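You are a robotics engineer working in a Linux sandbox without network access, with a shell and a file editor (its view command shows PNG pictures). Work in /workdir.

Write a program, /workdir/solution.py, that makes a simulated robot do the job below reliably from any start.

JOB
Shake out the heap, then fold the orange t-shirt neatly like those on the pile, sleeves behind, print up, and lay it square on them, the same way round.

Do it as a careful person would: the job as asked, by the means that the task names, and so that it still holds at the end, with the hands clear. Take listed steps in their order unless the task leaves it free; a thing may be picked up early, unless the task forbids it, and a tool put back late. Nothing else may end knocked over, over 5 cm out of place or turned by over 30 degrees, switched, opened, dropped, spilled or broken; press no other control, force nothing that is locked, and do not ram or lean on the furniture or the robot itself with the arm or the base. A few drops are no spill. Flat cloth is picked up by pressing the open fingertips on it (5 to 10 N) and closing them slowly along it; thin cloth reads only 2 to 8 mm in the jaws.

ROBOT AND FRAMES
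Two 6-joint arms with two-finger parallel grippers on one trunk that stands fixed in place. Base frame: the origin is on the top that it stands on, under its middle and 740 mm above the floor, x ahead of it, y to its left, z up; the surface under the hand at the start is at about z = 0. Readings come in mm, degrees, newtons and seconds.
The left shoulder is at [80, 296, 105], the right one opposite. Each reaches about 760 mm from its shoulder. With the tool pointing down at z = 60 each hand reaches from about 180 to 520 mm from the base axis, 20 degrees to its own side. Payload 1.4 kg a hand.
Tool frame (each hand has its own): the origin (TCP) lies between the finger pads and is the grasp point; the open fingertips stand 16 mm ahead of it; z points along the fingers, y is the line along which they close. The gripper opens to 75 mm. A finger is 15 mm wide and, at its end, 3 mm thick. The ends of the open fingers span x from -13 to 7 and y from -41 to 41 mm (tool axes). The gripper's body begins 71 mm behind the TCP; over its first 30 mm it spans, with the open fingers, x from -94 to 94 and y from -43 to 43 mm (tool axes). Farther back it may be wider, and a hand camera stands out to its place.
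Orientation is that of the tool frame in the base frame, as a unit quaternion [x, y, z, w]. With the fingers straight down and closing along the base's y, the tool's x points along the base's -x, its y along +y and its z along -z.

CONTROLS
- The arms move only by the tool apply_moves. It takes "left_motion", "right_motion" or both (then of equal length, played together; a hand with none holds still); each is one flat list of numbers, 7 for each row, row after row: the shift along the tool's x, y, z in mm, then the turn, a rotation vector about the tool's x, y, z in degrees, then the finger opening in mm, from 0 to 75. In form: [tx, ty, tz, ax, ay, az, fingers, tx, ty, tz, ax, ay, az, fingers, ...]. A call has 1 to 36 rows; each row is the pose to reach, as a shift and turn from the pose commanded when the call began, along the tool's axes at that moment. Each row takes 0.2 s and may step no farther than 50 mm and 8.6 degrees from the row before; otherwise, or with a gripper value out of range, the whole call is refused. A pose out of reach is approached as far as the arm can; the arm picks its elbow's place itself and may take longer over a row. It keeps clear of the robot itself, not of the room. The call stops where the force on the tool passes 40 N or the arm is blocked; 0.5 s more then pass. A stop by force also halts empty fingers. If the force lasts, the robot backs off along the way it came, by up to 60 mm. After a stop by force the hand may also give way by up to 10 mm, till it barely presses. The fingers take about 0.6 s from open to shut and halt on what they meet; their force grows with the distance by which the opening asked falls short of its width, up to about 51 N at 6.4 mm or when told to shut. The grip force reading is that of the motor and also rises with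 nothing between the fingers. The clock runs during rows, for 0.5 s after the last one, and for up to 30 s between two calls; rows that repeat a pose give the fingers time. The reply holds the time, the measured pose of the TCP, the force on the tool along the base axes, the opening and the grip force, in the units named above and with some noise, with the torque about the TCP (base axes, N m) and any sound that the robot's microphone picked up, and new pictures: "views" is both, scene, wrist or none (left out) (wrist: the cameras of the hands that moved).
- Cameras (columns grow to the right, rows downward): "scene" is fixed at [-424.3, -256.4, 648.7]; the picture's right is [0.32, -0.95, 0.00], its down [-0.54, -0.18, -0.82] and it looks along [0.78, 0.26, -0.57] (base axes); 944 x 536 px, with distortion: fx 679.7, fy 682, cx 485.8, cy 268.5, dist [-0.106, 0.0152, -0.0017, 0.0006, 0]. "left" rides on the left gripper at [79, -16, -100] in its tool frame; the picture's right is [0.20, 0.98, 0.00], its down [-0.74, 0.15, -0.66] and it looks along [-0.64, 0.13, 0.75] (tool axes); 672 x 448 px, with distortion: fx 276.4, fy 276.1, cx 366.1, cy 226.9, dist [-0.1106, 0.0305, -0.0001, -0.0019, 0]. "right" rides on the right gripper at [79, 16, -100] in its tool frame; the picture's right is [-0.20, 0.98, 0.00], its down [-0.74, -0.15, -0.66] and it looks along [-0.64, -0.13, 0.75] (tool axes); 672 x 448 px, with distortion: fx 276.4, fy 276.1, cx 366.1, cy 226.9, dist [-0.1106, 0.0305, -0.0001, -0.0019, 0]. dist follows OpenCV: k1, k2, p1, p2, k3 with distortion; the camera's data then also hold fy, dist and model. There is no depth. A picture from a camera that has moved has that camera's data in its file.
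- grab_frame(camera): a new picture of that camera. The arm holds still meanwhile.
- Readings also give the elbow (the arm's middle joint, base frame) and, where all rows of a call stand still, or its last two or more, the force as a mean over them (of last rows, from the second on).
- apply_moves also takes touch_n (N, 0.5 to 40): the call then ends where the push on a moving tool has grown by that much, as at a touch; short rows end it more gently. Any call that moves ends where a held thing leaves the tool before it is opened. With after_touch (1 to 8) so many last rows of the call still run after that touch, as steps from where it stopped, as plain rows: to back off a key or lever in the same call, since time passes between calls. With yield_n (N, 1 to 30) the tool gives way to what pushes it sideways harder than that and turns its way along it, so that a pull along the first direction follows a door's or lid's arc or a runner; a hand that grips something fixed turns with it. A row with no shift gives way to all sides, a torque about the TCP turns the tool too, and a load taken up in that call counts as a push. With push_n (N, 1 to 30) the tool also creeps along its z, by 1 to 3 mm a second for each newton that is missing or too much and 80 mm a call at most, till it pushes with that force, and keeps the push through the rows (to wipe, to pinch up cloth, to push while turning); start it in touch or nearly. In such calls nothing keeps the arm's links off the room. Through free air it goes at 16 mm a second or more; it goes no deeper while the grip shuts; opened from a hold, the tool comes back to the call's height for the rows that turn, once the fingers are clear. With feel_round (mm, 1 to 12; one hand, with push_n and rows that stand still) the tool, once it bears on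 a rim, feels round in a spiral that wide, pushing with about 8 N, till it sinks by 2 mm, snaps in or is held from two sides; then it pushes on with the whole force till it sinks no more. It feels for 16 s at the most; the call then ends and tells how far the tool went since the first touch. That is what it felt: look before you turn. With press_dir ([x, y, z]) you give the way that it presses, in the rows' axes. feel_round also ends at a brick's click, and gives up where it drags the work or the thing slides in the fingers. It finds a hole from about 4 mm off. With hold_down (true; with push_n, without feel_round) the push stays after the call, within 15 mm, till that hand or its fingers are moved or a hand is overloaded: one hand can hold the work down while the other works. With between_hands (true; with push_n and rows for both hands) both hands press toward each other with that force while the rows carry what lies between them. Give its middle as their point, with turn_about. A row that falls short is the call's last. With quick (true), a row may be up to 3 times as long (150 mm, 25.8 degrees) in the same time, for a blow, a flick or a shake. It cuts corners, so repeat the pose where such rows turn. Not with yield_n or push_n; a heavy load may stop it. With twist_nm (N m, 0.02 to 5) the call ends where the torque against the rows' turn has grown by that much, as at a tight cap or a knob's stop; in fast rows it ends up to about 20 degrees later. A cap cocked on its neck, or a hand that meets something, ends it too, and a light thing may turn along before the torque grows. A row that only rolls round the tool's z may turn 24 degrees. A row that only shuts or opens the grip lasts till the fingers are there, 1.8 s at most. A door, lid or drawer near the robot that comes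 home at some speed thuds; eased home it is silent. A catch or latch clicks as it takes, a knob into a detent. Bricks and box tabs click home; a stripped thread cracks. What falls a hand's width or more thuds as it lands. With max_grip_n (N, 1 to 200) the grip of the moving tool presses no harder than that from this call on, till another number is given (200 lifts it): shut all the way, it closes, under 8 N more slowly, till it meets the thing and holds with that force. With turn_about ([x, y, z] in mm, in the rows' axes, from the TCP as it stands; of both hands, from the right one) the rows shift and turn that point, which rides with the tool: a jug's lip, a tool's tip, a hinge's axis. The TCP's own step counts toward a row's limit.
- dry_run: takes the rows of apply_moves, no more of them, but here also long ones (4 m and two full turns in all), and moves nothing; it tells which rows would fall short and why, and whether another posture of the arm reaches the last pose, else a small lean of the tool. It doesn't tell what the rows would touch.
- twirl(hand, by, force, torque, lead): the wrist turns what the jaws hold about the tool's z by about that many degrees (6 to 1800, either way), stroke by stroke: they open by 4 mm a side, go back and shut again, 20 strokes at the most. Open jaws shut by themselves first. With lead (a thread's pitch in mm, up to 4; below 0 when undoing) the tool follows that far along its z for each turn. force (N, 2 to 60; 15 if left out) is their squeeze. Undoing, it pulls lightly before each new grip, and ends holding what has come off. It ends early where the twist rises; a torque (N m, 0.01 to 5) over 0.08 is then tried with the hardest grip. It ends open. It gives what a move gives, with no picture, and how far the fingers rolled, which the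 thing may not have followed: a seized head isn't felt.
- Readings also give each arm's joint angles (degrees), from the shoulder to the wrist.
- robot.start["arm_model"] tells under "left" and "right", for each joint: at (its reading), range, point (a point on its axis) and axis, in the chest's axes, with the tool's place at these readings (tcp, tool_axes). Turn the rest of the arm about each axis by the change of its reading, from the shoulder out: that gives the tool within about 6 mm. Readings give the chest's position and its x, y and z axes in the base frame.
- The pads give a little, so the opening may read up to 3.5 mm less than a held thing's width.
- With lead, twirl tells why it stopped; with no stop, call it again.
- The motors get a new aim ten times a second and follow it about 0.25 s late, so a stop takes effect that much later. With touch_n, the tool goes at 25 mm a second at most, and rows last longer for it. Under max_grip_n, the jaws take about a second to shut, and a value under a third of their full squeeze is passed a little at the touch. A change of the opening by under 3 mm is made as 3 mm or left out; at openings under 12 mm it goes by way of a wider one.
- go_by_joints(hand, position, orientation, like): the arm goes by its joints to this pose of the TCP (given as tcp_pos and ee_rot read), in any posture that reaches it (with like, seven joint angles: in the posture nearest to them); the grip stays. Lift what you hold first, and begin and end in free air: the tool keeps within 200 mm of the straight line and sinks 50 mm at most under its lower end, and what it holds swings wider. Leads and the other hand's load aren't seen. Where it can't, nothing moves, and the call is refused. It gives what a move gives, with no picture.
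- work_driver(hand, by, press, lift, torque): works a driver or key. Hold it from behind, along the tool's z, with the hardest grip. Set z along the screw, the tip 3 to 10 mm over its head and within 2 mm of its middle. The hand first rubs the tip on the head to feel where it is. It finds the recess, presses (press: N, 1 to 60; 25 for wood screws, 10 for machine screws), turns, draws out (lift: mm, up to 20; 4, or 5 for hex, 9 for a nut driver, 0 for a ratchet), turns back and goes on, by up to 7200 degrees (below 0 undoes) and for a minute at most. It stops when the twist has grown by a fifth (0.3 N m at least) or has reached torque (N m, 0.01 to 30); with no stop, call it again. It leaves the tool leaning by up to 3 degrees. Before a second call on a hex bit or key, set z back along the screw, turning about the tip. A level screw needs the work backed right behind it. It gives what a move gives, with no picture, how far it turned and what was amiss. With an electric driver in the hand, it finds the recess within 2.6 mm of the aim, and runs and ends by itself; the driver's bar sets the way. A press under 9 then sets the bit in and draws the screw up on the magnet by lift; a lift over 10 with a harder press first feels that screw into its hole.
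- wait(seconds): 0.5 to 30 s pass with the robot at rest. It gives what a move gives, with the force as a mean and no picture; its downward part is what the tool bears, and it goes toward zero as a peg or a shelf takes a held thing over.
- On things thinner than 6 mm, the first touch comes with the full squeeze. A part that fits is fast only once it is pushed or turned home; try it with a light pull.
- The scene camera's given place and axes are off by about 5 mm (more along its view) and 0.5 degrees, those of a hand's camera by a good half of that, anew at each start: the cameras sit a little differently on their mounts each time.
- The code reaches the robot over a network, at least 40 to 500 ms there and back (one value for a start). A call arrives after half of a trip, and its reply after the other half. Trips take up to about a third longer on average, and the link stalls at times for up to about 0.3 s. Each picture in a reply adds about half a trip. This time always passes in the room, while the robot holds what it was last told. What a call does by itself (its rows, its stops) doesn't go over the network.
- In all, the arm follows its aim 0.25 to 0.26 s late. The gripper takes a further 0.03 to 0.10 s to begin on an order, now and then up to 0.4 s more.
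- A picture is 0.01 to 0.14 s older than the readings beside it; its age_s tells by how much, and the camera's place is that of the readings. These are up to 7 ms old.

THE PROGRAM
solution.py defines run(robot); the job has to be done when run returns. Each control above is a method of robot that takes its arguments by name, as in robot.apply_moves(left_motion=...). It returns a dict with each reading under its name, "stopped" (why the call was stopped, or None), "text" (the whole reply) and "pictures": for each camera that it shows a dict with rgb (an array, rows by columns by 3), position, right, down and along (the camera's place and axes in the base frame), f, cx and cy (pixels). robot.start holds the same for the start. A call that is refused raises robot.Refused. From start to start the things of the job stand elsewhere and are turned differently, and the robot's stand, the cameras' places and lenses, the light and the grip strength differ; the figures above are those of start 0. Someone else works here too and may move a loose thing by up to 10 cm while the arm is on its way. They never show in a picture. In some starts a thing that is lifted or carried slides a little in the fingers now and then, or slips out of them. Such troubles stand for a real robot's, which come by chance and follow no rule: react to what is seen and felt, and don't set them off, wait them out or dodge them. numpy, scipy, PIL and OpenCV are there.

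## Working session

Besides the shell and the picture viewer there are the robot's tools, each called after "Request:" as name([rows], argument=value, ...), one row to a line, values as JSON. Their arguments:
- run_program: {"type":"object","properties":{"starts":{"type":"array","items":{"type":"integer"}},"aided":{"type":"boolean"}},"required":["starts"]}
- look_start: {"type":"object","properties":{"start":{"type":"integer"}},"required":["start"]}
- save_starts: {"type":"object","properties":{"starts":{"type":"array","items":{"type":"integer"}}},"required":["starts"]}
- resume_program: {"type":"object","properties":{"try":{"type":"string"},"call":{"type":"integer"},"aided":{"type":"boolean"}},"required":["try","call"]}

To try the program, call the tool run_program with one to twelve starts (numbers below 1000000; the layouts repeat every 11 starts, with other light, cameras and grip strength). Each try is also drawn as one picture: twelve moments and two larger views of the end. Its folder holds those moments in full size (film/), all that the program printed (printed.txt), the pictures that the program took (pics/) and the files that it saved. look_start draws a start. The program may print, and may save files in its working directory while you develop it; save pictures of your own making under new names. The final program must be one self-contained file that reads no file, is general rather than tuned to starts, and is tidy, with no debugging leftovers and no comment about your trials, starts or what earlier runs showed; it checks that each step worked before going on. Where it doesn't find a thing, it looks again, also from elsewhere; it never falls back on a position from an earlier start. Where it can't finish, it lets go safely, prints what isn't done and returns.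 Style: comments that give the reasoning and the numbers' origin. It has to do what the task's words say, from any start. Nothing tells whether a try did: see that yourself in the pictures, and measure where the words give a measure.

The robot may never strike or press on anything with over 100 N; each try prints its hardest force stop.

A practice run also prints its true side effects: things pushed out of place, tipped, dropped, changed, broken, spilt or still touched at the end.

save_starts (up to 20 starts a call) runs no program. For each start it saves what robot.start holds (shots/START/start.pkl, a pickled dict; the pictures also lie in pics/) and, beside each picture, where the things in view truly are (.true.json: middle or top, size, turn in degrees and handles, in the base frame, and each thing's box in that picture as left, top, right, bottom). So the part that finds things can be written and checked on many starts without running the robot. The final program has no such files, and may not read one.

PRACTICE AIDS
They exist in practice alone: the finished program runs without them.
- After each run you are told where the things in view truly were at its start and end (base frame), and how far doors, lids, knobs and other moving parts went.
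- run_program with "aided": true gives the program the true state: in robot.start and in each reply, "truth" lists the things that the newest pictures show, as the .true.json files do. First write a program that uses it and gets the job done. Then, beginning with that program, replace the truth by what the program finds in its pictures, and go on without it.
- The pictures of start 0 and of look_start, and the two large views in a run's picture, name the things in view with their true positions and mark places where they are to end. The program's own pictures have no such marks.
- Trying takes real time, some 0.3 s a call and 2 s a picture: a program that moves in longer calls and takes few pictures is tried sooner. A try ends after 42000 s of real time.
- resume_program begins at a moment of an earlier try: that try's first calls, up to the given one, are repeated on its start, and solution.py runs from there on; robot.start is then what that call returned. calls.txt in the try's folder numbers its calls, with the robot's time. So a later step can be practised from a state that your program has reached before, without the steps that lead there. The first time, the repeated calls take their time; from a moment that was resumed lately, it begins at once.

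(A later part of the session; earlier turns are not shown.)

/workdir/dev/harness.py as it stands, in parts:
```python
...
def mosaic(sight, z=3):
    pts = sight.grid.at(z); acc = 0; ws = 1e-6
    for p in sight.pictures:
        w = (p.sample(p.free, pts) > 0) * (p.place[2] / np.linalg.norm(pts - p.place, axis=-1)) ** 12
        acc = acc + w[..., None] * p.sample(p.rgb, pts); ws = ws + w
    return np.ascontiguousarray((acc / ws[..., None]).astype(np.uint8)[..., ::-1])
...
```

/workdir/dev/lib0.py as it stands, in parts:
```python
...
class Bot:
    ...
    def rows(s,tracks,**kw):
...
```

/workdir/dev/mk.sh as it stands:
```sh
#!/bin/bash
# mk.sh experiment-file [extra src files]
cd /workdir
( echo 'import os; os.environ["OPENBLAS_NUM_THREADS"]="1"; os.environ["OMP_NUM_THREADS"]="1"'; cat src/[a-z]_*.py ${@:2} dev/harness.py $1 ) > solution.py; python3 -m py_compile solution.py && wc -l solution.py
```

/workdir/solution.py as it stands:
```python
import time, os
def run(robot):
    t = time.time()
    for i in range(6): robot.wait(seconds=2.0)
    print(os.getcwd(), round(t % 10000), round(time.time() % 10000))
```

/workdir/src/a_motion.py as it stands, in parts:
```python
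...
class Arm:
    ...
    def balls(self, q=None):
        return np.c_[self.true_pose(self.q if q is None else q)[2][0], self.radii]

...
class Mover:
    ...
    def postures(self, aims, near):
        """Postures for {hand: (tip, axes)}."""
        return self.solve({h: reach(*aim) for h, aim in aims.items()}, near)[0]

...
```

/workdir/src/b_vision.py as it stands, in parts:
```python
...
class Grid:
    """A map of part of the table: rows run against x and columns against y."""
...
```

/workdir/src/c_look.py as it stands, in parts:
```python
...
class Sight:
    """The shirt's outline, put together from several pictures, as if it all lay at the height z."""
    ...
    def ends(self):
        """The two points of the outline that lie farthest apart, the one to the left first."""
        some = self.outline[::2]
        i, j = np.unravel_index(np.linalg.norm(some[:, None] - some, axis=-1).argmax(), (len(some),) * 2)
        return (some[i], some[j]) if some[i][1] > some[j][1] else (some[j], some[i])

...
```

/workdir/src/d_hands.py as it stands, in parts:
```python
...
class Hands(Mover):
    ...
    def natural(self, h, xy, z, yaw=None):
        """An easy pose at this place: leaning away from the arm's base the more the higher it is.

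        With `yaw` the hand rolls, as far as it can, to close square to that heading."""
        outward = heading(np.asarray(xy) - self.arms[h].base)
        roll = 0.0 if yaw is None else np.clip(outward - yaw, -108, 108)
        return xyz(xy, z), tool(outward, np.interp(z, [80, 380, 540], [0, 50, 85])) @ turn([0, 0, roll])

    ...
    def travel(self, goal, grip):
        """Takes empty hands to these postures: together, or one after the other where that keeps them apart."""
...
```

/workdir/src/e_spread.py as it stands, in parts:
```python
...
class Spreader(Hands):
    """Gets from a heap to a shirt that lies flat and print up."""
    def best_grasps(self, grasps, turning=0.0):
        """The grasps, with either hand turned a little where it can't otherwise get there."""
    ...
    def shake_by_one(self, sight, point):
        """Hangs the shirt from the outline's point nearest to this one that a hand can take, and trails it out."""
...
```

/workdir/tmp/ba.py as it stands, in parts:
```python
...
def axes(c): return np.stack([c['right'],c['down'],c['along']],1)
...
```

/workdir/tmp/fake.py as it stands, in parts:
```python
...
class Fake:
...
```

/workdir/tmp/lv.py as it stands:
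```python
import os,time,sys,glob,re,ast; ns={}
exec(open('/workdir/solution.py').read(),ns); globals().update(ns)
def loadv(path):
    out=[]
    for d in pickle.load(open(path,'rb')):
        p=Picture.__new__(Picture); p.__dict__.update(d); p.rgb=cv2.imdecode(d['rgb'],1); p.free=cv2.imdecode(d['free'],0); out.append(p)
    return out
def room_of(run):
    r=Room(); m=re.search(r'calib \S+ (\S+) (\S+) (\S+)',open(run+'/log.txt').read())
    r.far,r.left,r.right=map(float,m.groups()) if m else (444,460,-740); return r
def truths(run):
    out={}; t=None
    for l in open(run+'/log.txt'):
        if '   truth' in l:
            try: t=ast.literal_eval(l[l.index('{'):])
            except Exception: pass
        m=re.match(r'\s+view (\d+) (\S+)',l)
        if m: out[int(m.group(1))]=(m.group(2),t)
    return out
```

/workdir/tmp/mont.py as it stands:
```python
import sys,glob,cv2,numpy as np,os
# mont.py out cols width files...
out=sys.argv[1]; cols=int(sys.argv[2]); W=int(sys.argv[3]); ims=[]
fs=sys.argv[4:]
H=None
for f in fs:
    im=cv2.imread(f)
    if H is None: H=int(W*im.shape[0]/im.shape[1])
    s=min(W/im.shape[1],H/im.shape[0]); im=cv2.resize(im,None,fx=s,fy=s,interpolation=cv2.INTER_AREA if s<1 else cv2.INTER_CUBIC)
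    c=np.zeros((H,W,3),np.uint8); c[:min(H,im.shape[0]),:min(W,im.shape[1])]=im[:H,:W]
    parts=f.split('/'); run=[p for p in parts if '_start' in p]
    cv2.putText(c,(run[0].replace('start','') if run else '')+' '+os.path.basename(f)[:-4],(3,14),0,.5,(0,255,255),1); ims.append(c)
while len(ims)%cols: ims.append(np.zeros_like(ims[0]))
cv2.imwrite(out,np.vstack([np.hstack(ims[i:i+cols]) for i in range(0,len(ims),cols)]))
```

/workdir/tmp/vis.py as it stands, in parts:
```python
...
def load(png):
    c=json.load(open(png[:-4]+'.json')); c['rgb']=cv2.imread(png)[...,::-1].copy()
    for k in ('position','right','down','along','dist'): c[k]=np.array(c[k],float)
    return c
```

Request:
resume_program(try="013_start7", call=3, aided=true)

```text
start 7: the program ran to its end; ended at 24 s after 6 calls; force stops 0; side effects: none; picture: runs/015_start7/film.png
truly, at the start (base frame, mm): small orange t-shirt middle [169.0, -89.0, 22.0], its own corners (two of the hem, then the upper outer ends) [[148.0, -3.0, 2.0], [89.0, -74.0, 10.0], [88.0, -158.0, 15.0], [268.0, -51.0, 1.0]], the middle of its top edge [127.0, -190.0, 7.0], 24% lying open; folded blue t-shirt middle [131.0, -514.0, 30.0], turned -84.0 degrees; folded grey t-shirt middle [138.0, -518.0, 10.0], turned -87.0 degrees
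truly, at the end (base frame, mm): small orange t-shirt middle [169.0, -89.0, 22.0], its own corners (two of the hem, then the upper outer ends) [[148.0, -3.0, 2.0], [89.0, -74.0, 10.0], [88.0, -158.0, 15.0], [268.0, -51.0, 1.0]], the middle of its top edge [127.0, -190.0, 7.0], 24% lying open; folded blue t-shirt middle [131.0, -514.0, 30.0], turned -84.0 degrees; folded grey t-shirt middle [138.0, -518.0, 10.0], turned -87.0 degrees
/workdir/runs/015_start7 1846 1881
```

```bash
cd /workdir; grep -v truth runs/013_start5/log.txt | grep -E "^#(6[3-9]|7)" | cut -c1-330; ls runs/013_start5/film runs/013_start5/h*; python3 tmp/mont.py tmp/m.jpg 2 900 runs/013_start5/h05_fold1.jpg $(ls runs/013_start5/film/* | tail -3)
```

```text
#63 apply 36 rows t=154.4 wall=1407  | l [378.  93.  73.] F[1. 0. 1.] o35.8 g0 | r [117.  98.  77.] F[-0. -1. -0.] o35.8 g0
#64 apply 4 rows t=156.1 wall=1422  | l [382.  90.  16.] F[ 1. -1.  5.] o35.8 g0 | r [117.  99.  24.] F[1. 0. 8.] o35.8 g0
#65 apply 8 rows t=158.6 wall=1471  | l [384.  89.  16.] F[-0.  1.  3.] o3.5 g24 | r [117.  99.  25.] F[ 1. -1.  3.] o3.2 g28
#66 apply 17 rows t=162.9 wall=1555  | l [258. 130. 347.] F[1. 1. 2.] o3.2 g23 | r [ 248. -130.  350.] F[-0.  0. -1.] o3.2 g28
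#67 apply 2 rows t=166.1 wall=1609 stopped in row 2 (right hand): the force on the tool changed by as much as was asked; the commanded pose now lies on the row's line, as far along as the tool got | l [255. 171. 352.] F[ 0. -1.  0.] o3.0 g22 | r [ 250. -163.  354.] F[-0.  1.  1.] o3.2 g28
#68 apply 1 rows t=167.1 wall=1622  | l [256. 165. 347.] F[-0. -0. -1.] o3.0 g22 | r [ 250. -166.  353.] F[-1.  1. -2.] o3.2 g28
#69 apply 4 rows t=168.7 wall=1644  | l [257. 166. 348.] F[ 0. -1. -2.] o3.0 g22 | r [ 250. -168.  353.] F[ 1.  1. -1.] o3.2 g28
#71 apply 18 rows t=171.0 wall=1677 stopped in row 5 (left hand): the arm was blocked (forearm on something outside); the commanded pose is now the measured one | l [145. 184. 312.] F[ 2.  2. -1.] o3.0 g22 | r [ 141. -138.  324.] F[-1.  1. -2.] o3.2 g27
runs/013_start5/h05_fold1.jpg

runs/013_start5/film:
00_0s.png
01_11s.png
02_27s.png
03_44s.png
04_60s.png
05_73s.png
06_89s.png
07_99s.png
08_117s.png
09_144s.png
10_163s.png
11_171s.png
```

View /workdir/tmp/m.jpg

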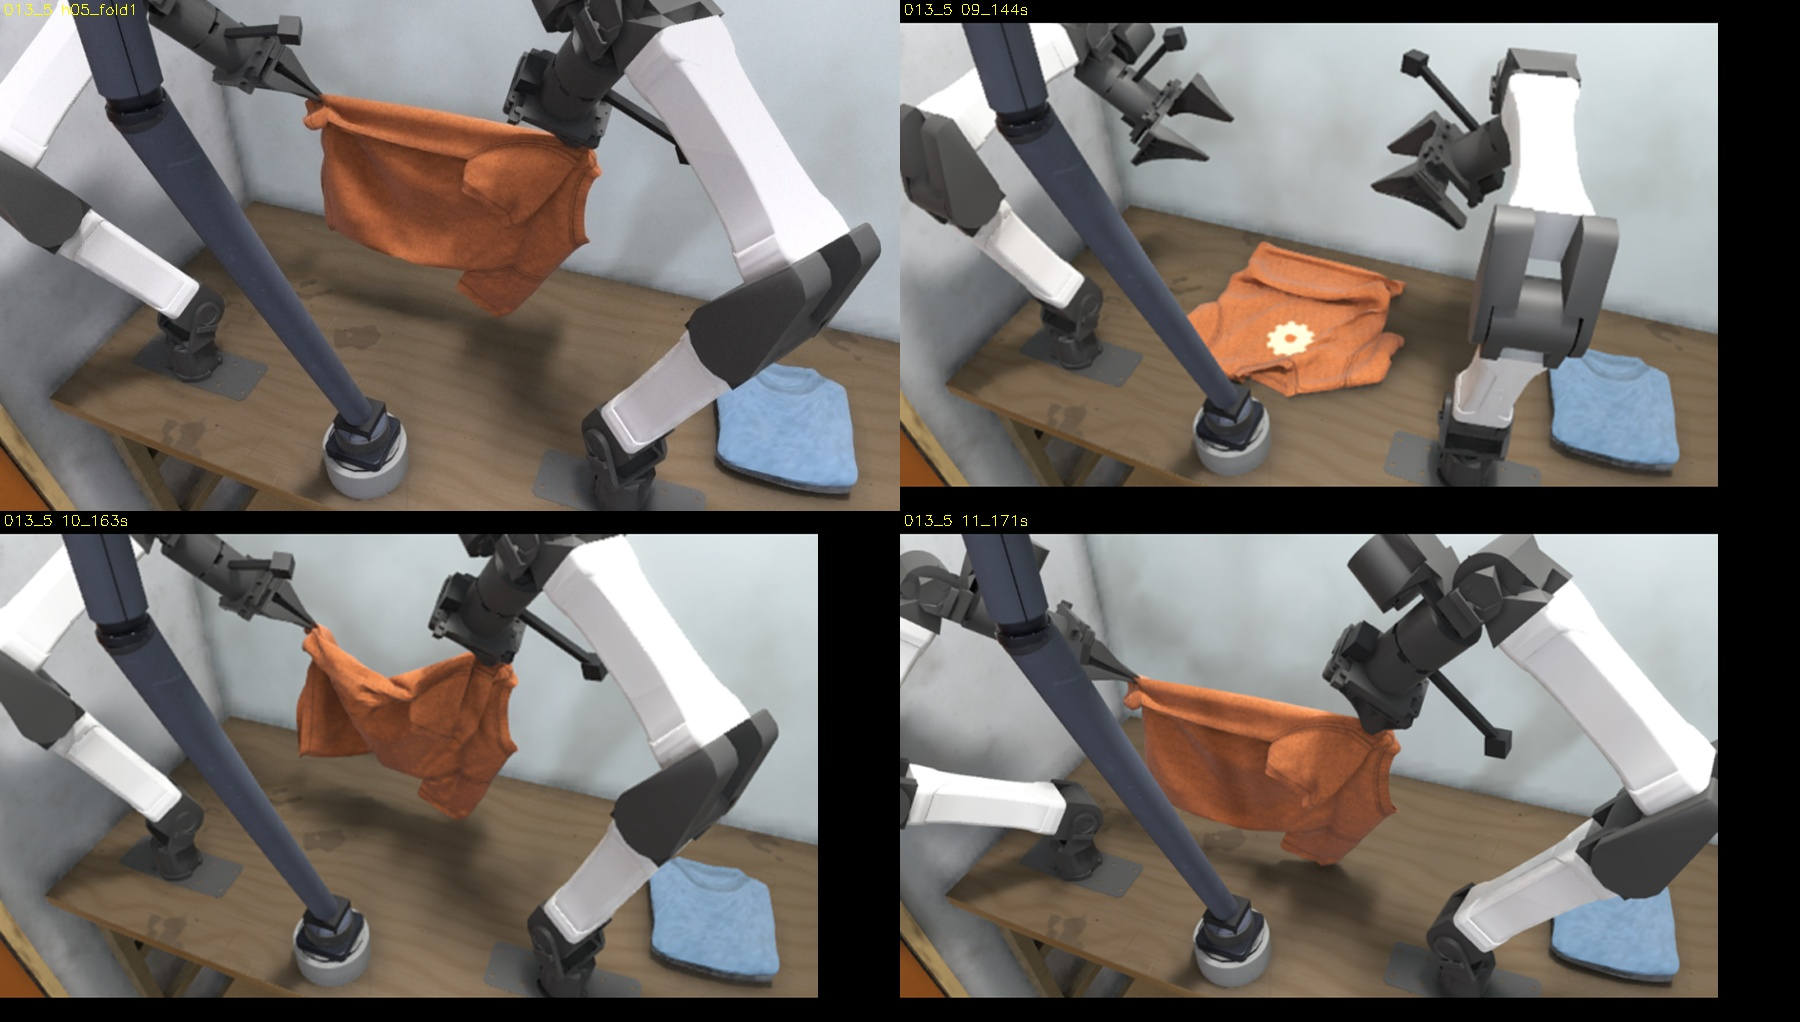

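```bash
cd /workdir; dev/mk.sh dev/e9.py; cat tmp/fake.py | head -60; head -16 tmp/t19.py; grep calib runs/013_start*/log.txt | cut -c1-75; grep -l "forearm\|elbow\|upper arm" runs/*/log.txt; grep -h "forearm\|elbow\|upper arm" runs/*/log.txt | grep '^#' | cut -c1-260
```

```text
1235 solution.py
# a kinematic stand-in for the robot, to catch programming errors and to look at planned paths
import pickle,numpy as np
from scipy.spatial.transform import Rotation as Rot
class Fake:
    class Refused(Exception): pass
    def __init__(s,ns,st=0):
        s.ns=ns; s.start=pickle.load(open(f'/workdir/shots/{st}/start.pkl','rb')); s.r=dict(s.start); s.r.pop('truth',None)
        s.arms={h:ns['Arm'](h,s.start,ns['Room']()) for h in ns['HANDS']}; s.q={h:a.zero.copy() for h,a in s.arms.items()}
        s.cmd={h:a.commanded for h,a in s.arms.items()}; s.t=0; s.worst=(1e9,)
    def ik(s,h,p,R):
        a=s.arms[h]; q=s.q[h].copy(); probe=np.vstack([np.zeros(6),.02*np.eye(6)])
        for _ in range(30):
            t,A,_=a.read_pose(q+probe); m=np.hstack([t-p,3*s.ns['turn_between'](R,A)])
            if np.abs(m[0]).max()<.05: break
            J=(m[1:]-m[0])/.02; d=np.linalg.solve(J@J.T+.01*np.eye(6),-J@m[0]); q=np.clip(q+d*min(1,15/np.abs(d).max()),a.limits[:,0]-2,a.limits[:,1]+2)
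        if np.abs(m[0]).max()>3: print('  IK miss',h,m[0].round(1),q.round())
        s.q[h]=q
    def reply(s):
        for h,a in s.arms.items():
            t,A,_=a.read_pose(s.q[h]); s.r[h+'_tcp_pos']=list(t[0]); s.r[h+'_ee_rot']=list(Rot.from_matrix(A[0]).as_quat()); s.r[h+'_joint angles']=list(np.insert(s.q[h],2,0))
        s.r['stopped']=None; s.r['text']=''; s.r['time']=s.t; return dict(s.r)
    def go_by_joints(s,**k): return s.reply()
    def grab_frame(s,camera): return s.reply()
    def wait(s,seconds): return s.reply()
    def apply_moves(s,**k):
        T={h:np.reshape(k[h+'_motion'],(-1,7)) for h in s.arms if h+'_motion' in k}; n=len(next(iter(T.values()))); base=dict(s.cmd); lim=3 if k.get('quick') else 1
        for i in range(n):
            for h,t in T.items():
                p=base[h][0]+base[h][1]@t[i,:3]; R=base[h][1]@s.ns['turn'](t[i,3:6])
                if np.linalg.norm(p-s.cmd[h][0])>50*lim or np.linalg.norm(s.ns['turn_between'](s.cmd[h][1],R))>8.6*lim or not 0<=t[i,6]<=75: raise s.Refused('row %d %s'%(i,t[i]))
                s.cmd[h]=(p,R); s.ik(h,p,R); s.r[h+'_opening']=max(t[i,6],3)
            for h in T:
                a=s.arms[h]; a.room=s.room if hasattr(s,'room') else a.room; o=s.arms[s.ns['OTHER'][h]].balls(s.q[s.ns['OTHER'][h]])[None,:,:3]
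                c=a.crowding(s.q[h][None],a.true_pose(s.q[h])[2],a.read_pose(s.q[h])[2],o)[0]
                if c.max()>6: print('  crowd',h,'row',i,'of',n,round(c.max()),'idx',c.argmax(),a.tip(s.q[h]).round())
        s.t+=.2*n+.5; return s.reply()
from lv import *
from fake import Fake
open('log.txt','w'); f=Fake(ns); spy=Spy(f); w=Spreader(spy); w.room.far=445; w.room.left=460; w.room.right=-740; f.room=w.room; t=time.time()
def view(run,k,z=3):
    ps=loadv('/workdir/runs/%s/v%02d.pkl'%(run,k)); p0=loadv('/workdir/runs/%s/v01.pkl'%run)
    for p,o in zip(ps,p0): p.wood=wood_colour([o])
    return Sight(ps,w.room,z)
def mirror(s,dx=0,dy=0):
    s.mask=np.roll(s.mask[:,::-1],(-dx//2,-dy//2),(0,1)); s.depth=np.roll(s.depth[:,::-1],(-dx//2,-dy//2),(0,1)); s.outline=s.outline*[1,-1]+[dx,dy+2]; s.centre=s.centre*[1,-1]+[dx,dy]; return s
def T(name,fn):
    print('--',name); w.travel(dict.fromkeys(HANDS,SURVEY),OPEN); t0=f.t
    try: fn()
    except Exception: traceback.print_exc()
    print('   time %.0f'%(f.t-t0))
s=view('012_start2',1); T('trail',lambda: w.shake_by_one(s,s.ends()[0]))
s=view('012_start7',3); T('spread',lambda: w.spread_by(s,s.ends()))
runs/013_start0/log.txt:calib 856 444.0 460.0 -764.0 {'left': array([0.2, 0
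runs/013_start10/log.txt:calib 1060 444.0 460.0 -772.0 {'left': array([0.2,
runs/013_start11/log.txt:calib 746 448.0 464.0 -744.0 {'left': array([0.2, 
runs/013_start13/log.txt:calib 896 444.0 464.0 -744.0 {'left': array([0.2, 
runs/013_start15/log.txt:calib 763 444.0 464.0 -742.0 {'left': array([0.2, 
runs/013_start2/log.txt:calib 1054 444.0 464.0 -738.0 {'left': array([0.1, 
runs/013_start3/log.txt:calib 1136 444.0 464.0 -748.0 {'left': array([0.1, 
runs/013_start5/log.txt:calib 1060 444.0 464.0 -760.0 {'left': array([0.1, 
runs/013_start6/log.txt:calib 1130 444.0 464.0 -746.0 {'left': array([0.2, 
runs/013_start7/log.txt:calib 982 444.0 464.0 -756.0 {'left': array([0.2, 0
runs/013_start8/log.txt:calib 891 444.0 464.0 -764.0 {'left': array([0.2, 0
runs/013_start9/log.txt:calib 682 448.0 468.0 -768.8 {'left': array([0.1, 0
runs/008_start15/log.txt
runs/008_start3/log.txt
runs/008_start6/log.txt
runs/008_start9/log.txt
runs/013_start5/log.txt
#38 apply 23 rows t=106.3 wall=1081 stopped in row 5 (left hand): the arm was blocked (forearm on something outside); the commanded pose is now the measured one | l [144. 215. 348.] F[ 1. -1. -1.] o3.0 g58 | r [ 139. -217.  353.] F[ 1.  2. -1.] o3.1 g58
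#38 apply 23 rows t=111.2 wall=1238 stopped in row 4 (left hand): the arm was blocked (forearm on something outside); the commanded pose is now the measured one | l [157. 206. 350.] F[ 2.  3. -1.] o7.8 g21 | r [ 153. -204.  351.] F[0. 1. 0.] o2.3 g51 left hand
#38 apply 23 rows t=121.2 wall=1269 stopped in row 7 (left hand): the arm was blocked (forearm on something outside); the commanded pose is now the measured one | l [138. 204. 331.] F[-0. -1.  2.] o3.5 g60 | r [ 114. -209.  344.] F[ 0.  2. -1.] o3.8 g60
#38 apply 23 rows t=104.7 wall=1051 stopped in row 4 (left hand): the arm was blocked (forearm on something outside); the commanded pose is now the measured one | l [172. 199. 342.] F[ 3.  4. -1.] o3.5 g55 | r [ 165. -190.  374.] F[0. 1. 2.] o3.1 g56
#71 apply 18 rows t=171.0 wall=1677 stopped in row 5 (left hand): the arm was blocked (forearm on something outside); the commanded pose is now the measured one | l [145. 184. 312.] F[ 2.  2. -1.] o3.0 g22 | r [ 141. -138.  324.] F[-1.  1. -2.] o3.2 g27
```

```bash
cd /workdir/tmp; cat > t21.py <<'E'
from lv import *
from fake import Fake
open('log.txt','w'); f=Fake(ns,5); spy=Spy(f); w=Spreader(spy); w.room.far=445; w.room.left=464; w.room.right=-740; f.room=w.room
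a=w.arms['left']
for tip in ((140,178,305),(144,215,348),(157,206,350),(138,204,331),(172,199,342),(112,130,365),(112,115,335),(135,130,90),(140,160,305),(170,178,305),(200,178,305)):
    q=w.postures({'left':w.natural('left',tip[:2],tip[2],0)},{'left':np.array([40,-20,100,60,90,0.]),'right':PARKED})['left']
    print(tip,q.round(),a.tip(q).round(),a.balls(q)[3:7,:3].round().tolist())
E
python3 t21.py; cd ..; python3 tmp/mont.py tmp/m.jpg 4 500 $(for s in 5 16 27 38 49 3 6 9 0 11 22 33; do ls shots/$s/pics/*scene.png; done)
```

```text
(140, 178, 305) [ 22. -46.  94.  86.  70.  33.] [140. 178. 305.] [[-97.0, 362.0, 289.0], [-139.0, 379.0, 320.0], [-96.0, 362.0, 364.0], [-52.0, 344.0, 408.0]]
(144, 215, 348) [ 20. -50.  85.  86.  80.  30.] [144. 215. 348.] [[-110.0, 362.0, 276.0], [-158.0, 379.0, 297.0], [-123.0, 366.0, 350.0], [-89.0, 354.0, 404.0]]
(157, 206, 350) [ 21. -45.  84.  86.  80.  30.] [157. 206. 350.] [[-95.0, 361.0, 291.0], [-142.0, 379.0, 314.0], [-106.0, 365.0, 366.0], [-70.0, 351.0, 418.0]]
(138, 204, 331) [ 20. -50.  89.  86.  76.  31.] [138. 204. 331.] [[-112.0, 362.0, 273.0], [-159.0, 379.0, 297.0], [-122.0, 365.0, 348.0], [-85.0, 352.0, 399.0]]
(172, 199, 342) [ 23. -41.  83.  86.  81.  30.] [172. 199. 342.] [[-80.0, 360.0, 305.0], [-125.0, 379.0, 331.0], [-86.0, 362.0, 380.0], [-47.0, 346.0, 428.0]]
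(112, 130, 365) [ 24. -39.  86.  86.  52.  44.] [112. 130. 365.] [[-75.0, 360.0, 309.0], [-117.0, 379.0, 339.0], [-75.0, 361.0, 384.0], [-34.0, 342.0, 430.0]]
(112, 115, 335) [ 27. -36.  92.  86.  49.  42.] [112. 115. 335.] [[-59.0, 361.0, 320.0], [-95.0, 379.0, 357.0], [-48.0, 355.0, 394.0], [-1.0, 331.0, 431.0]]
(135, 130, 90) [ 55. -16. 123.  72.  90.  55.] [135. 130.  90.] [[30.0, 344.0, 359.0], [31.0, 342.0, 413.0], [67.0, 291.0, 397.0], [102.0, 239.0, 380.0]]
(140, 160, 305) [ 23. -42.  94.  86.  66.  35.] [140. 160. 305.] [[-83.0, 362.0, 302.0], [-123.0, 379.0, 336.0], [-77.0, 359.0, 377.0], [-31.0, 339.0, 418.0]]
(170, 178, 305) [ 25. -38.  90.  86.  76.  32.] [170. 178. 305.] [[-70.0, 361.0, 312.0], [-109.0, 379.0, 346.0], [-64.0, 358.0, 387.0], [-19.0, 337.0, 428.0]]
(200, 178, 305) [ 28. -31.  86.  86.  84.  31.] [200. 178. 305.] [[-43.0, 356.0, 330.0], [-80.0, 375.0, 366.0], [-35.0, 351.0, 405.0], [10.0, 327.0, 444.0]]
```

View /workdir/tmp/m.jpg

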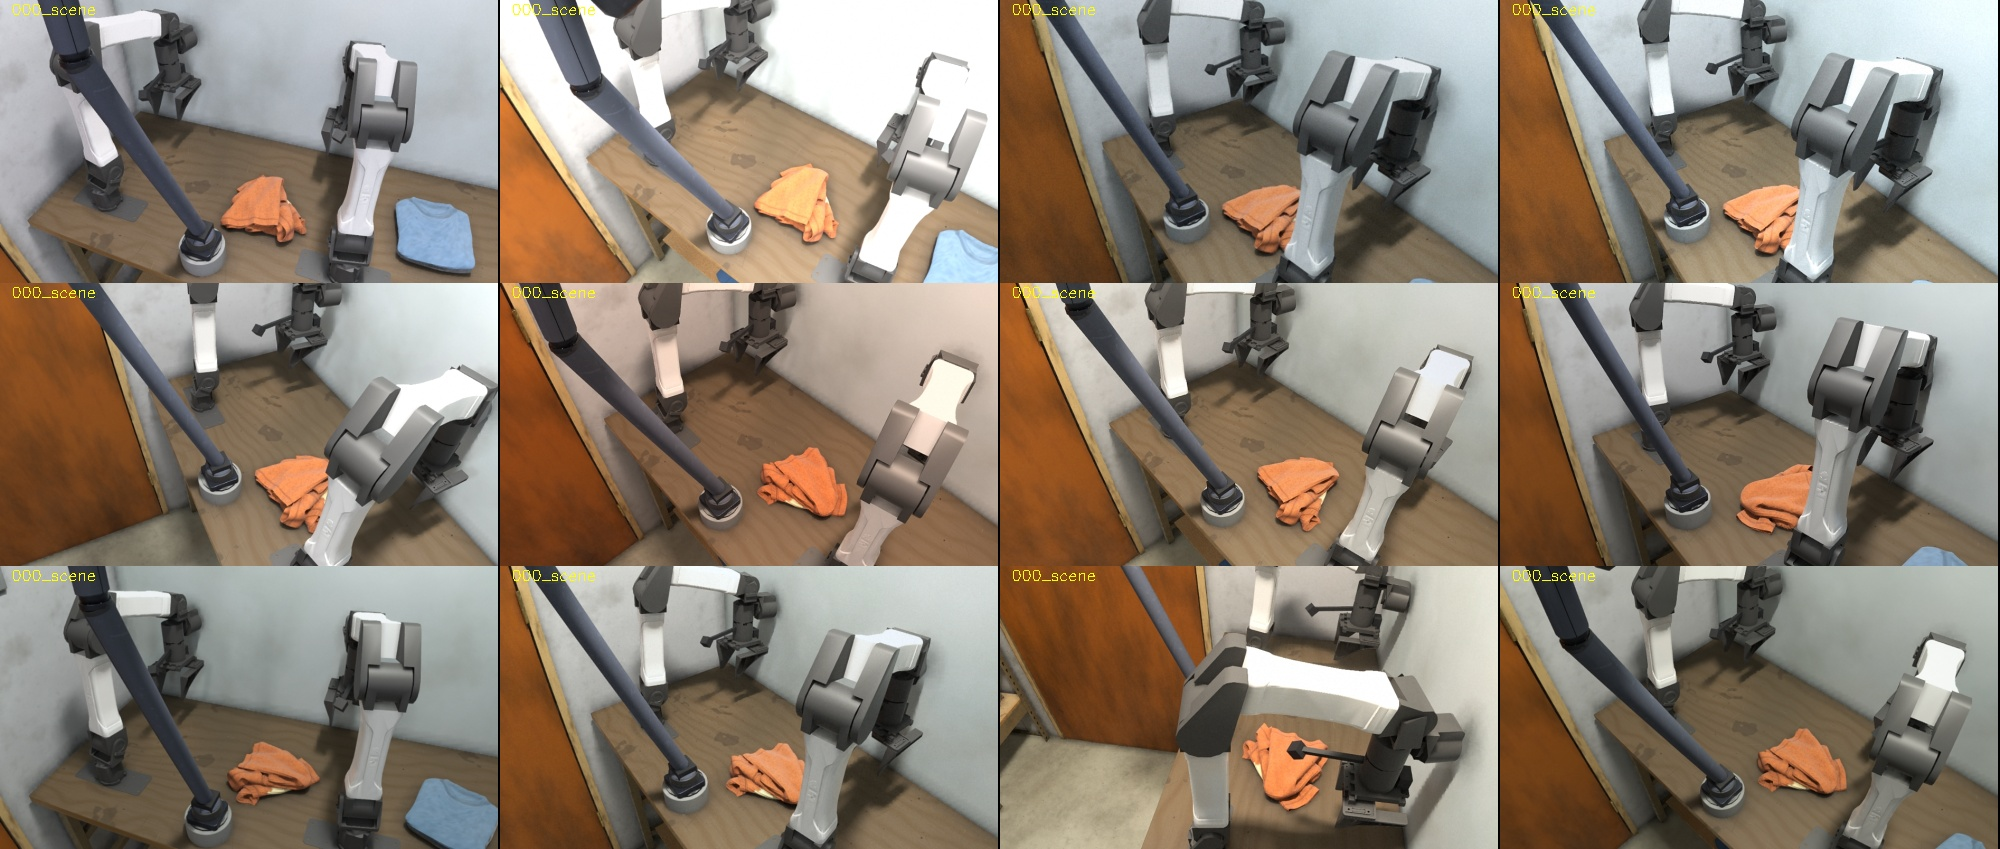

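```bash
cd /workdir; for s in 2 11 13; do echo == $s; grep -v truth runs/013_start$s/log.txt | grep -B5 -A1 TROUBLE | cut -c1-330; done; for s in 0 2 3 5 6 7 8 9 10 11 13 15; do echo -n "$s: "; grep -v truth runs/013_start$s/log.txt | grep -A4 "view.*trail" | grep -E " 1[5-9] rows| 2[0-9] rows" | grep -oE "o[0-9]\.[0-9] g[0-9]+" | tr '\n' ' '; echo; done
```

```text
== 2
#25 apply 5 rows t=49.7 wall=150  | l [ 110. -160.   28.] F[0. 2. 5.] o37.7 g0
#26 apply 8 rows t=52.0 wall=239  | l [ 109. -156.   28.] F[-0. -1. -0.] o4.8 g15
#27 apply 18 rows t=56.3 wall=357  | l [244. -51. 511.] F[-1.  1. -1.] o4.4 g14
#28 apply 6 rows t=58.1 wall=399  | l [246. -50. 509.] F[ 0. -1.  0.] o4.4 g14
#29 apply 18 rows t=62.4 wall=505 stopped in row 18 (left hand): the force on the tool passed its limit at 49 N (the readings are from after the stop); the commanded pose is now the measured one | l [ 382. -102.  158.] F[-3.  1. -0.] o4.4 g14
TROUBLE a move was cut short: stopped in row 18 (left hand): the force on the tool passed its limit at 49 N (the readings are from after the stop); the commanded pose is now the measured one
#30 go_by 0 rows t=63.6 wall=534 
--
  view 4 spread call 48 area 50052 unseen 0.07
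#49 apply 24 rows t=109.6 wall=1172  | l [227. 286.  80.] F[0. 0. 0.] o40.1 g0 | r [309. -98.  80.] F[1. 1. 0.] o39.4 g0
#50 apply 4 rows t=111.0 wall=1187  | l [228. 286.  17.] F[1. 0. 6.] o40.1 g1 | r [311. -96.  18.] F[-1. -2.  4.] o39.4 g0
#51 apply 8 rows t=113.3 wall=1223  | l [226. 286.  16.] F[-1. -1.  9.] o0.0 g4 | r [309. -98.  18.] F[ 0. -0.  4.] o3.7 g17
#52 apply 10 rows t=116.2 wall=1273  | l [269. 195. 364.] F[ 0. -1.  2.] o0.0 g4 | r [ 264. -192.  369.] F[-1. -0. -2.] o3.4 g16
TROUBLE the left hand holds no cloth
#53 apply 12 rows t=119.4 wall=1328  | l [232. 306. 242.] F[ 0. -0.  1.] o75.1 g0
== 11
  view 6 spread call 71 area 56704 unseen 0.00
#72 apply 11 rows t=162.6 wall=1753  | l [318.  87.  81.] F[ 0. -1.  1.] o39.5 g0 | r [ 162. -181.   79.] F[ 0. -0. -0.] o40.0 g0
#73 apply 4 rows t=164.0 wall=1771  | l [319.  85.  20.] F[0. 1. 2.] o39.5 g0 | r [ 163. -181.   21.] F[ 3. -2.  9.] o40.0 g0
#74 apply 8 rows t=166.3 wall=1821  | l [321.  83.  20.] F[-0.  0.  4.] o3.2 g8 | r [ 160. -183.   21.] F[ 4. -2.  5.] o0.0 g35
#75 apply 13 rows t=169.7 wall=1883  | l [268. 152. 369.] F[-1. -1. -2.] o3.2 g8 | r [ 270. -155.  355.] F[-0.  0. -1.] o0.0 g35
TROUBLE the right hand holds no cloth
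#76 apply 5 rows t=171.3 wall=1906  | r [ 232. -305.  241.] F[1. 2. 1.] o75.0 g0
== 13
  view 5 spread call 57 area 50244 unseen 0.00
#58 apply 12 rows t=139.3 wall=1344  | l [318.  37.  78.] F[ 1. -0.  1.] o40.2 g0 | r [ 176. -231.   83.] F[-2.  1.  1.] o40.2 g0
#59 apply 4 rows t=140.9 wall=1357  | l [319.  35.  20.] F[ 1. -0.  7.] o40.2 g0 | r [ 175. -231.   21.] F[ 3. -1.  7.] o40.2 g0
#60 apply 8 rows t=143.9 wall=1405  | l [319.  35.  20.] F[-0.  0.  4.] o3.1 g52 | r [ 175. -232.   20.] F[-0. -4.  9.] o0.0 g37
#61 apply 11 rows t=147.1 wall=1465  | l [270. 148. 359.] F[0. 0. 2.] o3.1 g52 | r [ 260. -150.  376.] F[ 0.  1. -1.] o0.0 g37
TROUBLE the right hand holds no cloth
#62 apply 6 rows t=149.1 wall=1497  | r [ 230. -305.  240.] F[-0.  1.  0.] o74.9 g0
0: o2.2 g13 o3.4 g17 
2: o4.4 g14 o4.8 g52 o4.1 g52 o3.7 g52 
3: o3.5 g19 o3.5 g17 
5: o2.8 g58 
6: o3.5 g21 o4.2 g60 o3.1 g61 
7: o2.7 g8 o3.1 g15 
8: o6.6 g21 o4.6 g52 
9: o3.8 g21 o3.8 g56 o3.8 g18 o3.8 g9 
10: o3.5 g59 o4.2 g18 
11: o3.2 g7 o4.0 g51 o3.0 g14 o3.8 g51 
13: o3.5 g52 o2.7 g6 o3.5 g52 o5.5 g52 
15: o6.4 g23 o3.0 g23 o3.6 g58 
```

```bash
cd /workdir; grep -v truth runs/013_start2/log.txt | grep -E "^#(2[4-9]|3[01])" | cut -c1-140;  cd tmp; cat > t22.py <<'E'
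from lv import *
from fake import Fake
open('log.txt','w'); f=Fake(ns,2); spy=Spy(f); w=Spreader(spy); w.room.far=444; w.room.left=464; w.room.right=-738; f.room=w.room
room, arms = pickle.load(open('/workdir/dev/state/2.pkl','rb'))
for h in HANDS:
    for k in ('offset','shift'): setattr(w.arms[h],k,arms[h][k])
    print(h,arms[h]['offset'])
s=Sight(loadv('../runs/013_start2/v02.pkl'),w.room,10); w.travel(dict.fromkeys(HANDS,SURVEY),OPEN)
play=w.play
def p2(rows,o):
    for r in rows[::2]+rows[-1:]:
        if 'left' in r: print('   ',r['left'][0].round(),w.arms['left'].tip(r['left'][0]).round())
    print('--'); return play(rows,o)
cost,g=w.best_grasps({'left':(np.array([110.,-160]),0)})
w.trail0=w.trail
def tr(h): w.play=p2; w.trail0(h)
w.trail=tr
w.shake_by_one(s,max(s.ends(),key=lambda e:np.linalg.norm(e-s.centre)))
E
python3 t22.py
```

```text
#24 apply 26 rows t=47.5 wall=107  | l [ 110. -150.  105.] F[0. 0. 0.] o40.8 g0 | r [ 232. -305.  241.] F[-0.  0.  1.] o39.4 g0
#25 apply 5 rows t=49.7 wall=150  | l [ 110. -160.   28.] F[0. 2. 5.] o37.7 g0
#26 apply 8 rows t=52.0 wall=239  | l [ 109. -156.   28.] F[-0. -1. -0.] o4.8 g15
#27 apply 18 rows t=56.3 wall=357  | l [244. -51. 511.] F[-1.  1. -1.] o4.4 g14
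#28 apply 6 rows t=58.1 wall=399  | l [246. -50. 509.] F[ 0. -1.  0.] o4.4 g14
#29 apply 18 rows t=62.4 wall=505 stopped in row 18 (left hand): the force on the tool passed its limit at 49 N (the readings are from after
#30 go_by 0 rows t=63.6 wall=534 
#31 apply 1 rows t=64.7 wall=559  | r [ 231. -305.  241.] F[ 0.  0. -0.] o75.1 g0
left [-0.1 -0.2 -0.   0.5 -0.5 -0.6]
right [ 0.3 -0.2 -0.1  3.1  2.8 -1.2]
  crowd left row 0 of 15 9 idx 9 [299. 237. 115.]
  crowd right row 0 of 15 7 idx 9 [ 299. -236.  116.]
    [ 79.  23. 106.  18.  69. -34.] [ 107. -158.   10.]
    [ 81.  25.  89.  38.  76. -22.] [ 107. -158.   50.]
    [ 83.  32.  68.  59.  83. -11.] [ 107. -158.   90.]
    [85. 46. 34. 86. 91.  1.] [ 107. -158.  130.]
    [81. 29. 46. 80. 91.  1.] [ 131. -132.  203.]
    [77. 20. 44. 81. 91.  1.] [ 156. -105.  277.]
    [73. 18. 30. 86. 91.  1.] [181. -79. 350.]
    [69. 15. 26. 80. 91.  1.] [210. -71. 414.]
    [64. 15. 19. 73. 91.  1.] [240. -64. 478.]
    [62. 21.  4. 74. 91.  1.] [255. -60. 510.]
--
    [62. 23. 13. 86. 91.  1.] [255. -60. 410.]
    [62. 23. 13. 86. 91.  1.] [255. -60. 410.]
    [62. 21.  4. 74. 91.  1.] [255. -60. 510.]
    [62. 21.  4. 74. 91.  1.] [255. -60. 510.]
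--
    [65. 25.  4. 73. 92.  1.] [255. -92. 490.]
    [68. 32.  6. 67. 91.  1.] [ 255. -157.  450.]
    [68. 22. 34. 58. 92.  1.] [ 255. -162.  397.]
    [66. 15. 48. 65. 92.  2.] [ 255. -107.  332.]
    [62. 11. 61. 71. 92.  3.] [255. -52. 267.]
    [57.  9. 73. 75. 91.  2.] [255.   3. 202.]
    [51.  5. 90. 72. 91.  3.] [255.  61. 145.]
    [ 43.  -0. 107.  66.  91.   4.] [255. 122.  95.]
    [ 31.  -2. 120.  59.  91.   3.] [255. 184.  45.]
    [ 24.  -1. 125.  55.  90.   1.] [255. 215.  20.]
--
  IK miss left [  3.4  -8.3 -68.4  -0.8  40.    1.2] [68. 43.  2. 81. 92.  1.]
  IK miss left [ -47.3  110.2 -655.5   -7.8  262.5   10. ] [ 67. 118.   2.  88.  92.   2.]
  crowd left row 5 of 18 280 idx 73 [ 198.   -9. -296.]
  IK miss left [ -43.7   85.4 -624.9   -8.6  240.1   13. ] [ 66. 118.   2.  88.  93.   2.]
  crowd left row 6 of 18 280 idx 73 [ 202.   -8. -296.]
  IK miss left [ -38.    61.8 -594.   -10.2  217.8   14.6] [ 65. 118.   2.  88.  93.   2.]
  crowd left row 7 of 18 280 idx 73 [ 208.   -5. -296.]
  IK miss left [ -31.    39.2 -563.   -11.6  195.5   14.8] [ 64. 118.   2.  88.  93.   3.]
  crowd left row 8 of 18 280 idx 73 [ 216.   -1. -296.]
  IK miss left [ -22.8   17.7 -531.8  -12.3  173.3   13.9] [ 62. 118.   2.  88.  93.   3.]
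  crowd left row 9 of 18 280 idx 73 [ 224.    3. -296.]
  IK miss left [ -13.7   -2.7 -500.3  -12.2  151.2   12.3] [ 60. 118.   2.  88.  93.   3.]
  crowd left row 10 of 18 280 idx 73 [ 234.    9. -296.]
  IK miss left [  -3.4  -21.8 -468.7  -11.2  129.1   10.4] [ 58. 118.   2.  88.  93.   2.]
  crowd left row 11 of 18 280 idx 73 [ 245.   16. -296.]
  IK miss left [   9.1  -43.4 -444.   -12.6  121.3   14.7] [ 55. 118.   2.  88.  93.   3.]
  crowd left row 12 of 18 280 idx 73 [ 257.   24. -296.]
  IK miss left [  23.   -63.2 -419.3  -14.8  113.4   16.8] [ 52. 118.   2.  88.  92.   5.]
  crowd left row 13 of 18 280 idx 73 [ 271.   35. -297.]
  IK miss left [  38.3  -80.5 -394.6  -17.   105.5   17.6] [ 49. 118.   2.  88.  92.   6.]
  crowd left row 14 of 18 281 idx 73 [ 286.   48. -297.]
  IK miss left [  55.   -94.8 -369.9  -18.7   97.6   17.8] [ 45. 118.   2.  88.  92.   7.]
  crowd left row 15 of 18 281 idx 73 [ 303.   64. -297.]
  IK miss left [  72.9 -105.2 -345.1  -19.7   89.9   17.5] [ 40. 118.   2.  88.  92.   7.]
  crowd left row 16 of 18 281 idx 73 [ 321.   84. -297.]
  IK miss left [  91.5 -110.9 -320.2  -19.7   82.4   16.8] [ 35. 118.   2.  88.  92.   7.]
  crowd left row 17 of 18 281 idx 73 [ 340.  108. -297.]
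    [ 24.  -1. 125.  56.  90.   1.] [255. 215.  22.]
    [ 24.  -1. 124.  57.  90.   1.] [255. 215.  27.]
    [ 24.  -4. 112.  72.  90.   1.] [255. 215.  90.]
    [ 24.  -4. 112.  72.  90.   1.] [255. 215.  90.]
--
  IK miss left [ 103.   -92.9 -322.5  -16.    83.3    9.1] [ 31. 118.   2.  88.  92.   6.]
  crowd left row 0 of 5 281 idx 73 [ 351.  126. -297.]
  IK miss left [ 110.   -80.6 -324.7  -12.7   83.9    5.3] [ 29. 118.   2.  88.  92.   5.]
  crowd left row 1 of 5 280 idx 73 [ 358.  138. -297.]
  IK miss left [ 114.4  -72.4 -327.   -10.    84.2    3.3] [ 28. 118.   2.  88.  92.   4.]
  crowd left row 2 of 5 280 idx 73 [ 362.  146. -297.]
  IK miss left [ 117.   -66.9 -358.5   -7.9   84.4    2.2] [ 27. 118.   2.  88.  91.   3.]
  crowd left row 3 of 5 280 idx 73 [ 364.  151. -296.]
  IK miss left [ 118.6  -63.2 -390.    -6.3   84.6    1.6] [ 26. 118.   2.  88.  91.   3.]
  crowd left row 4 of 5 279 idx 73 [ 366.  154. -296.]
```

```bash
cd /workdir/tmp; cat > t23.py <<'E'
from lv import *
ps=loadv('../runs/013_start2/calib.pkl'); g=Grid((-40,470),(-480,480),2.0); ims=[]
for grp in ([7,8],[3,4],[5,6],[7,8,3,4],[7,8,5,6],[0,1]):
    s=Sight.__new__(Sight); s.grid=g; s.pictures=[ps[i] for i in grp]; ims.append(mosaic(s,0))
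cv2.imwrite('m.jpg',np.vstack([np.hstack(ims[:3]),np.hstack(ims[3:])]))
for p in ps: print(p.hand,p.place.round(),p.axes[:,2].round(2))
E
python3 t23.py; cd ..; python3 tmp/mont.py tmp/m2.jpg 6 330 runs/013_start*/v01_pile.jpg
```

```text
left [224. 231. 224.] [ 0.6  0.1 -0.8]
right [ 230. -224.  228.] [ 0.6 -0.1 -0.8]
None [-373. -273.  701.] [ 0.7  0.4 -0.6]
left [264. 326. 292.] [ 0.3 -0.7 -0.7]
right [ 265. -321.  299.] [ 0.3  0.6 -0.7]
left [274. 216. 271.] [ 0.6  0.6 -0.5]
right [ 279. -209.  265.] [ 0.6 -0.7 -0.5]
left [251. 148. 435.] [ 0.1 -0.1 -1. ]
right [ 261. -136.  425.] [ 0.  0. -1.]
None [-374. -271.  701.] [ 0.7  0.4 -0.6]
```

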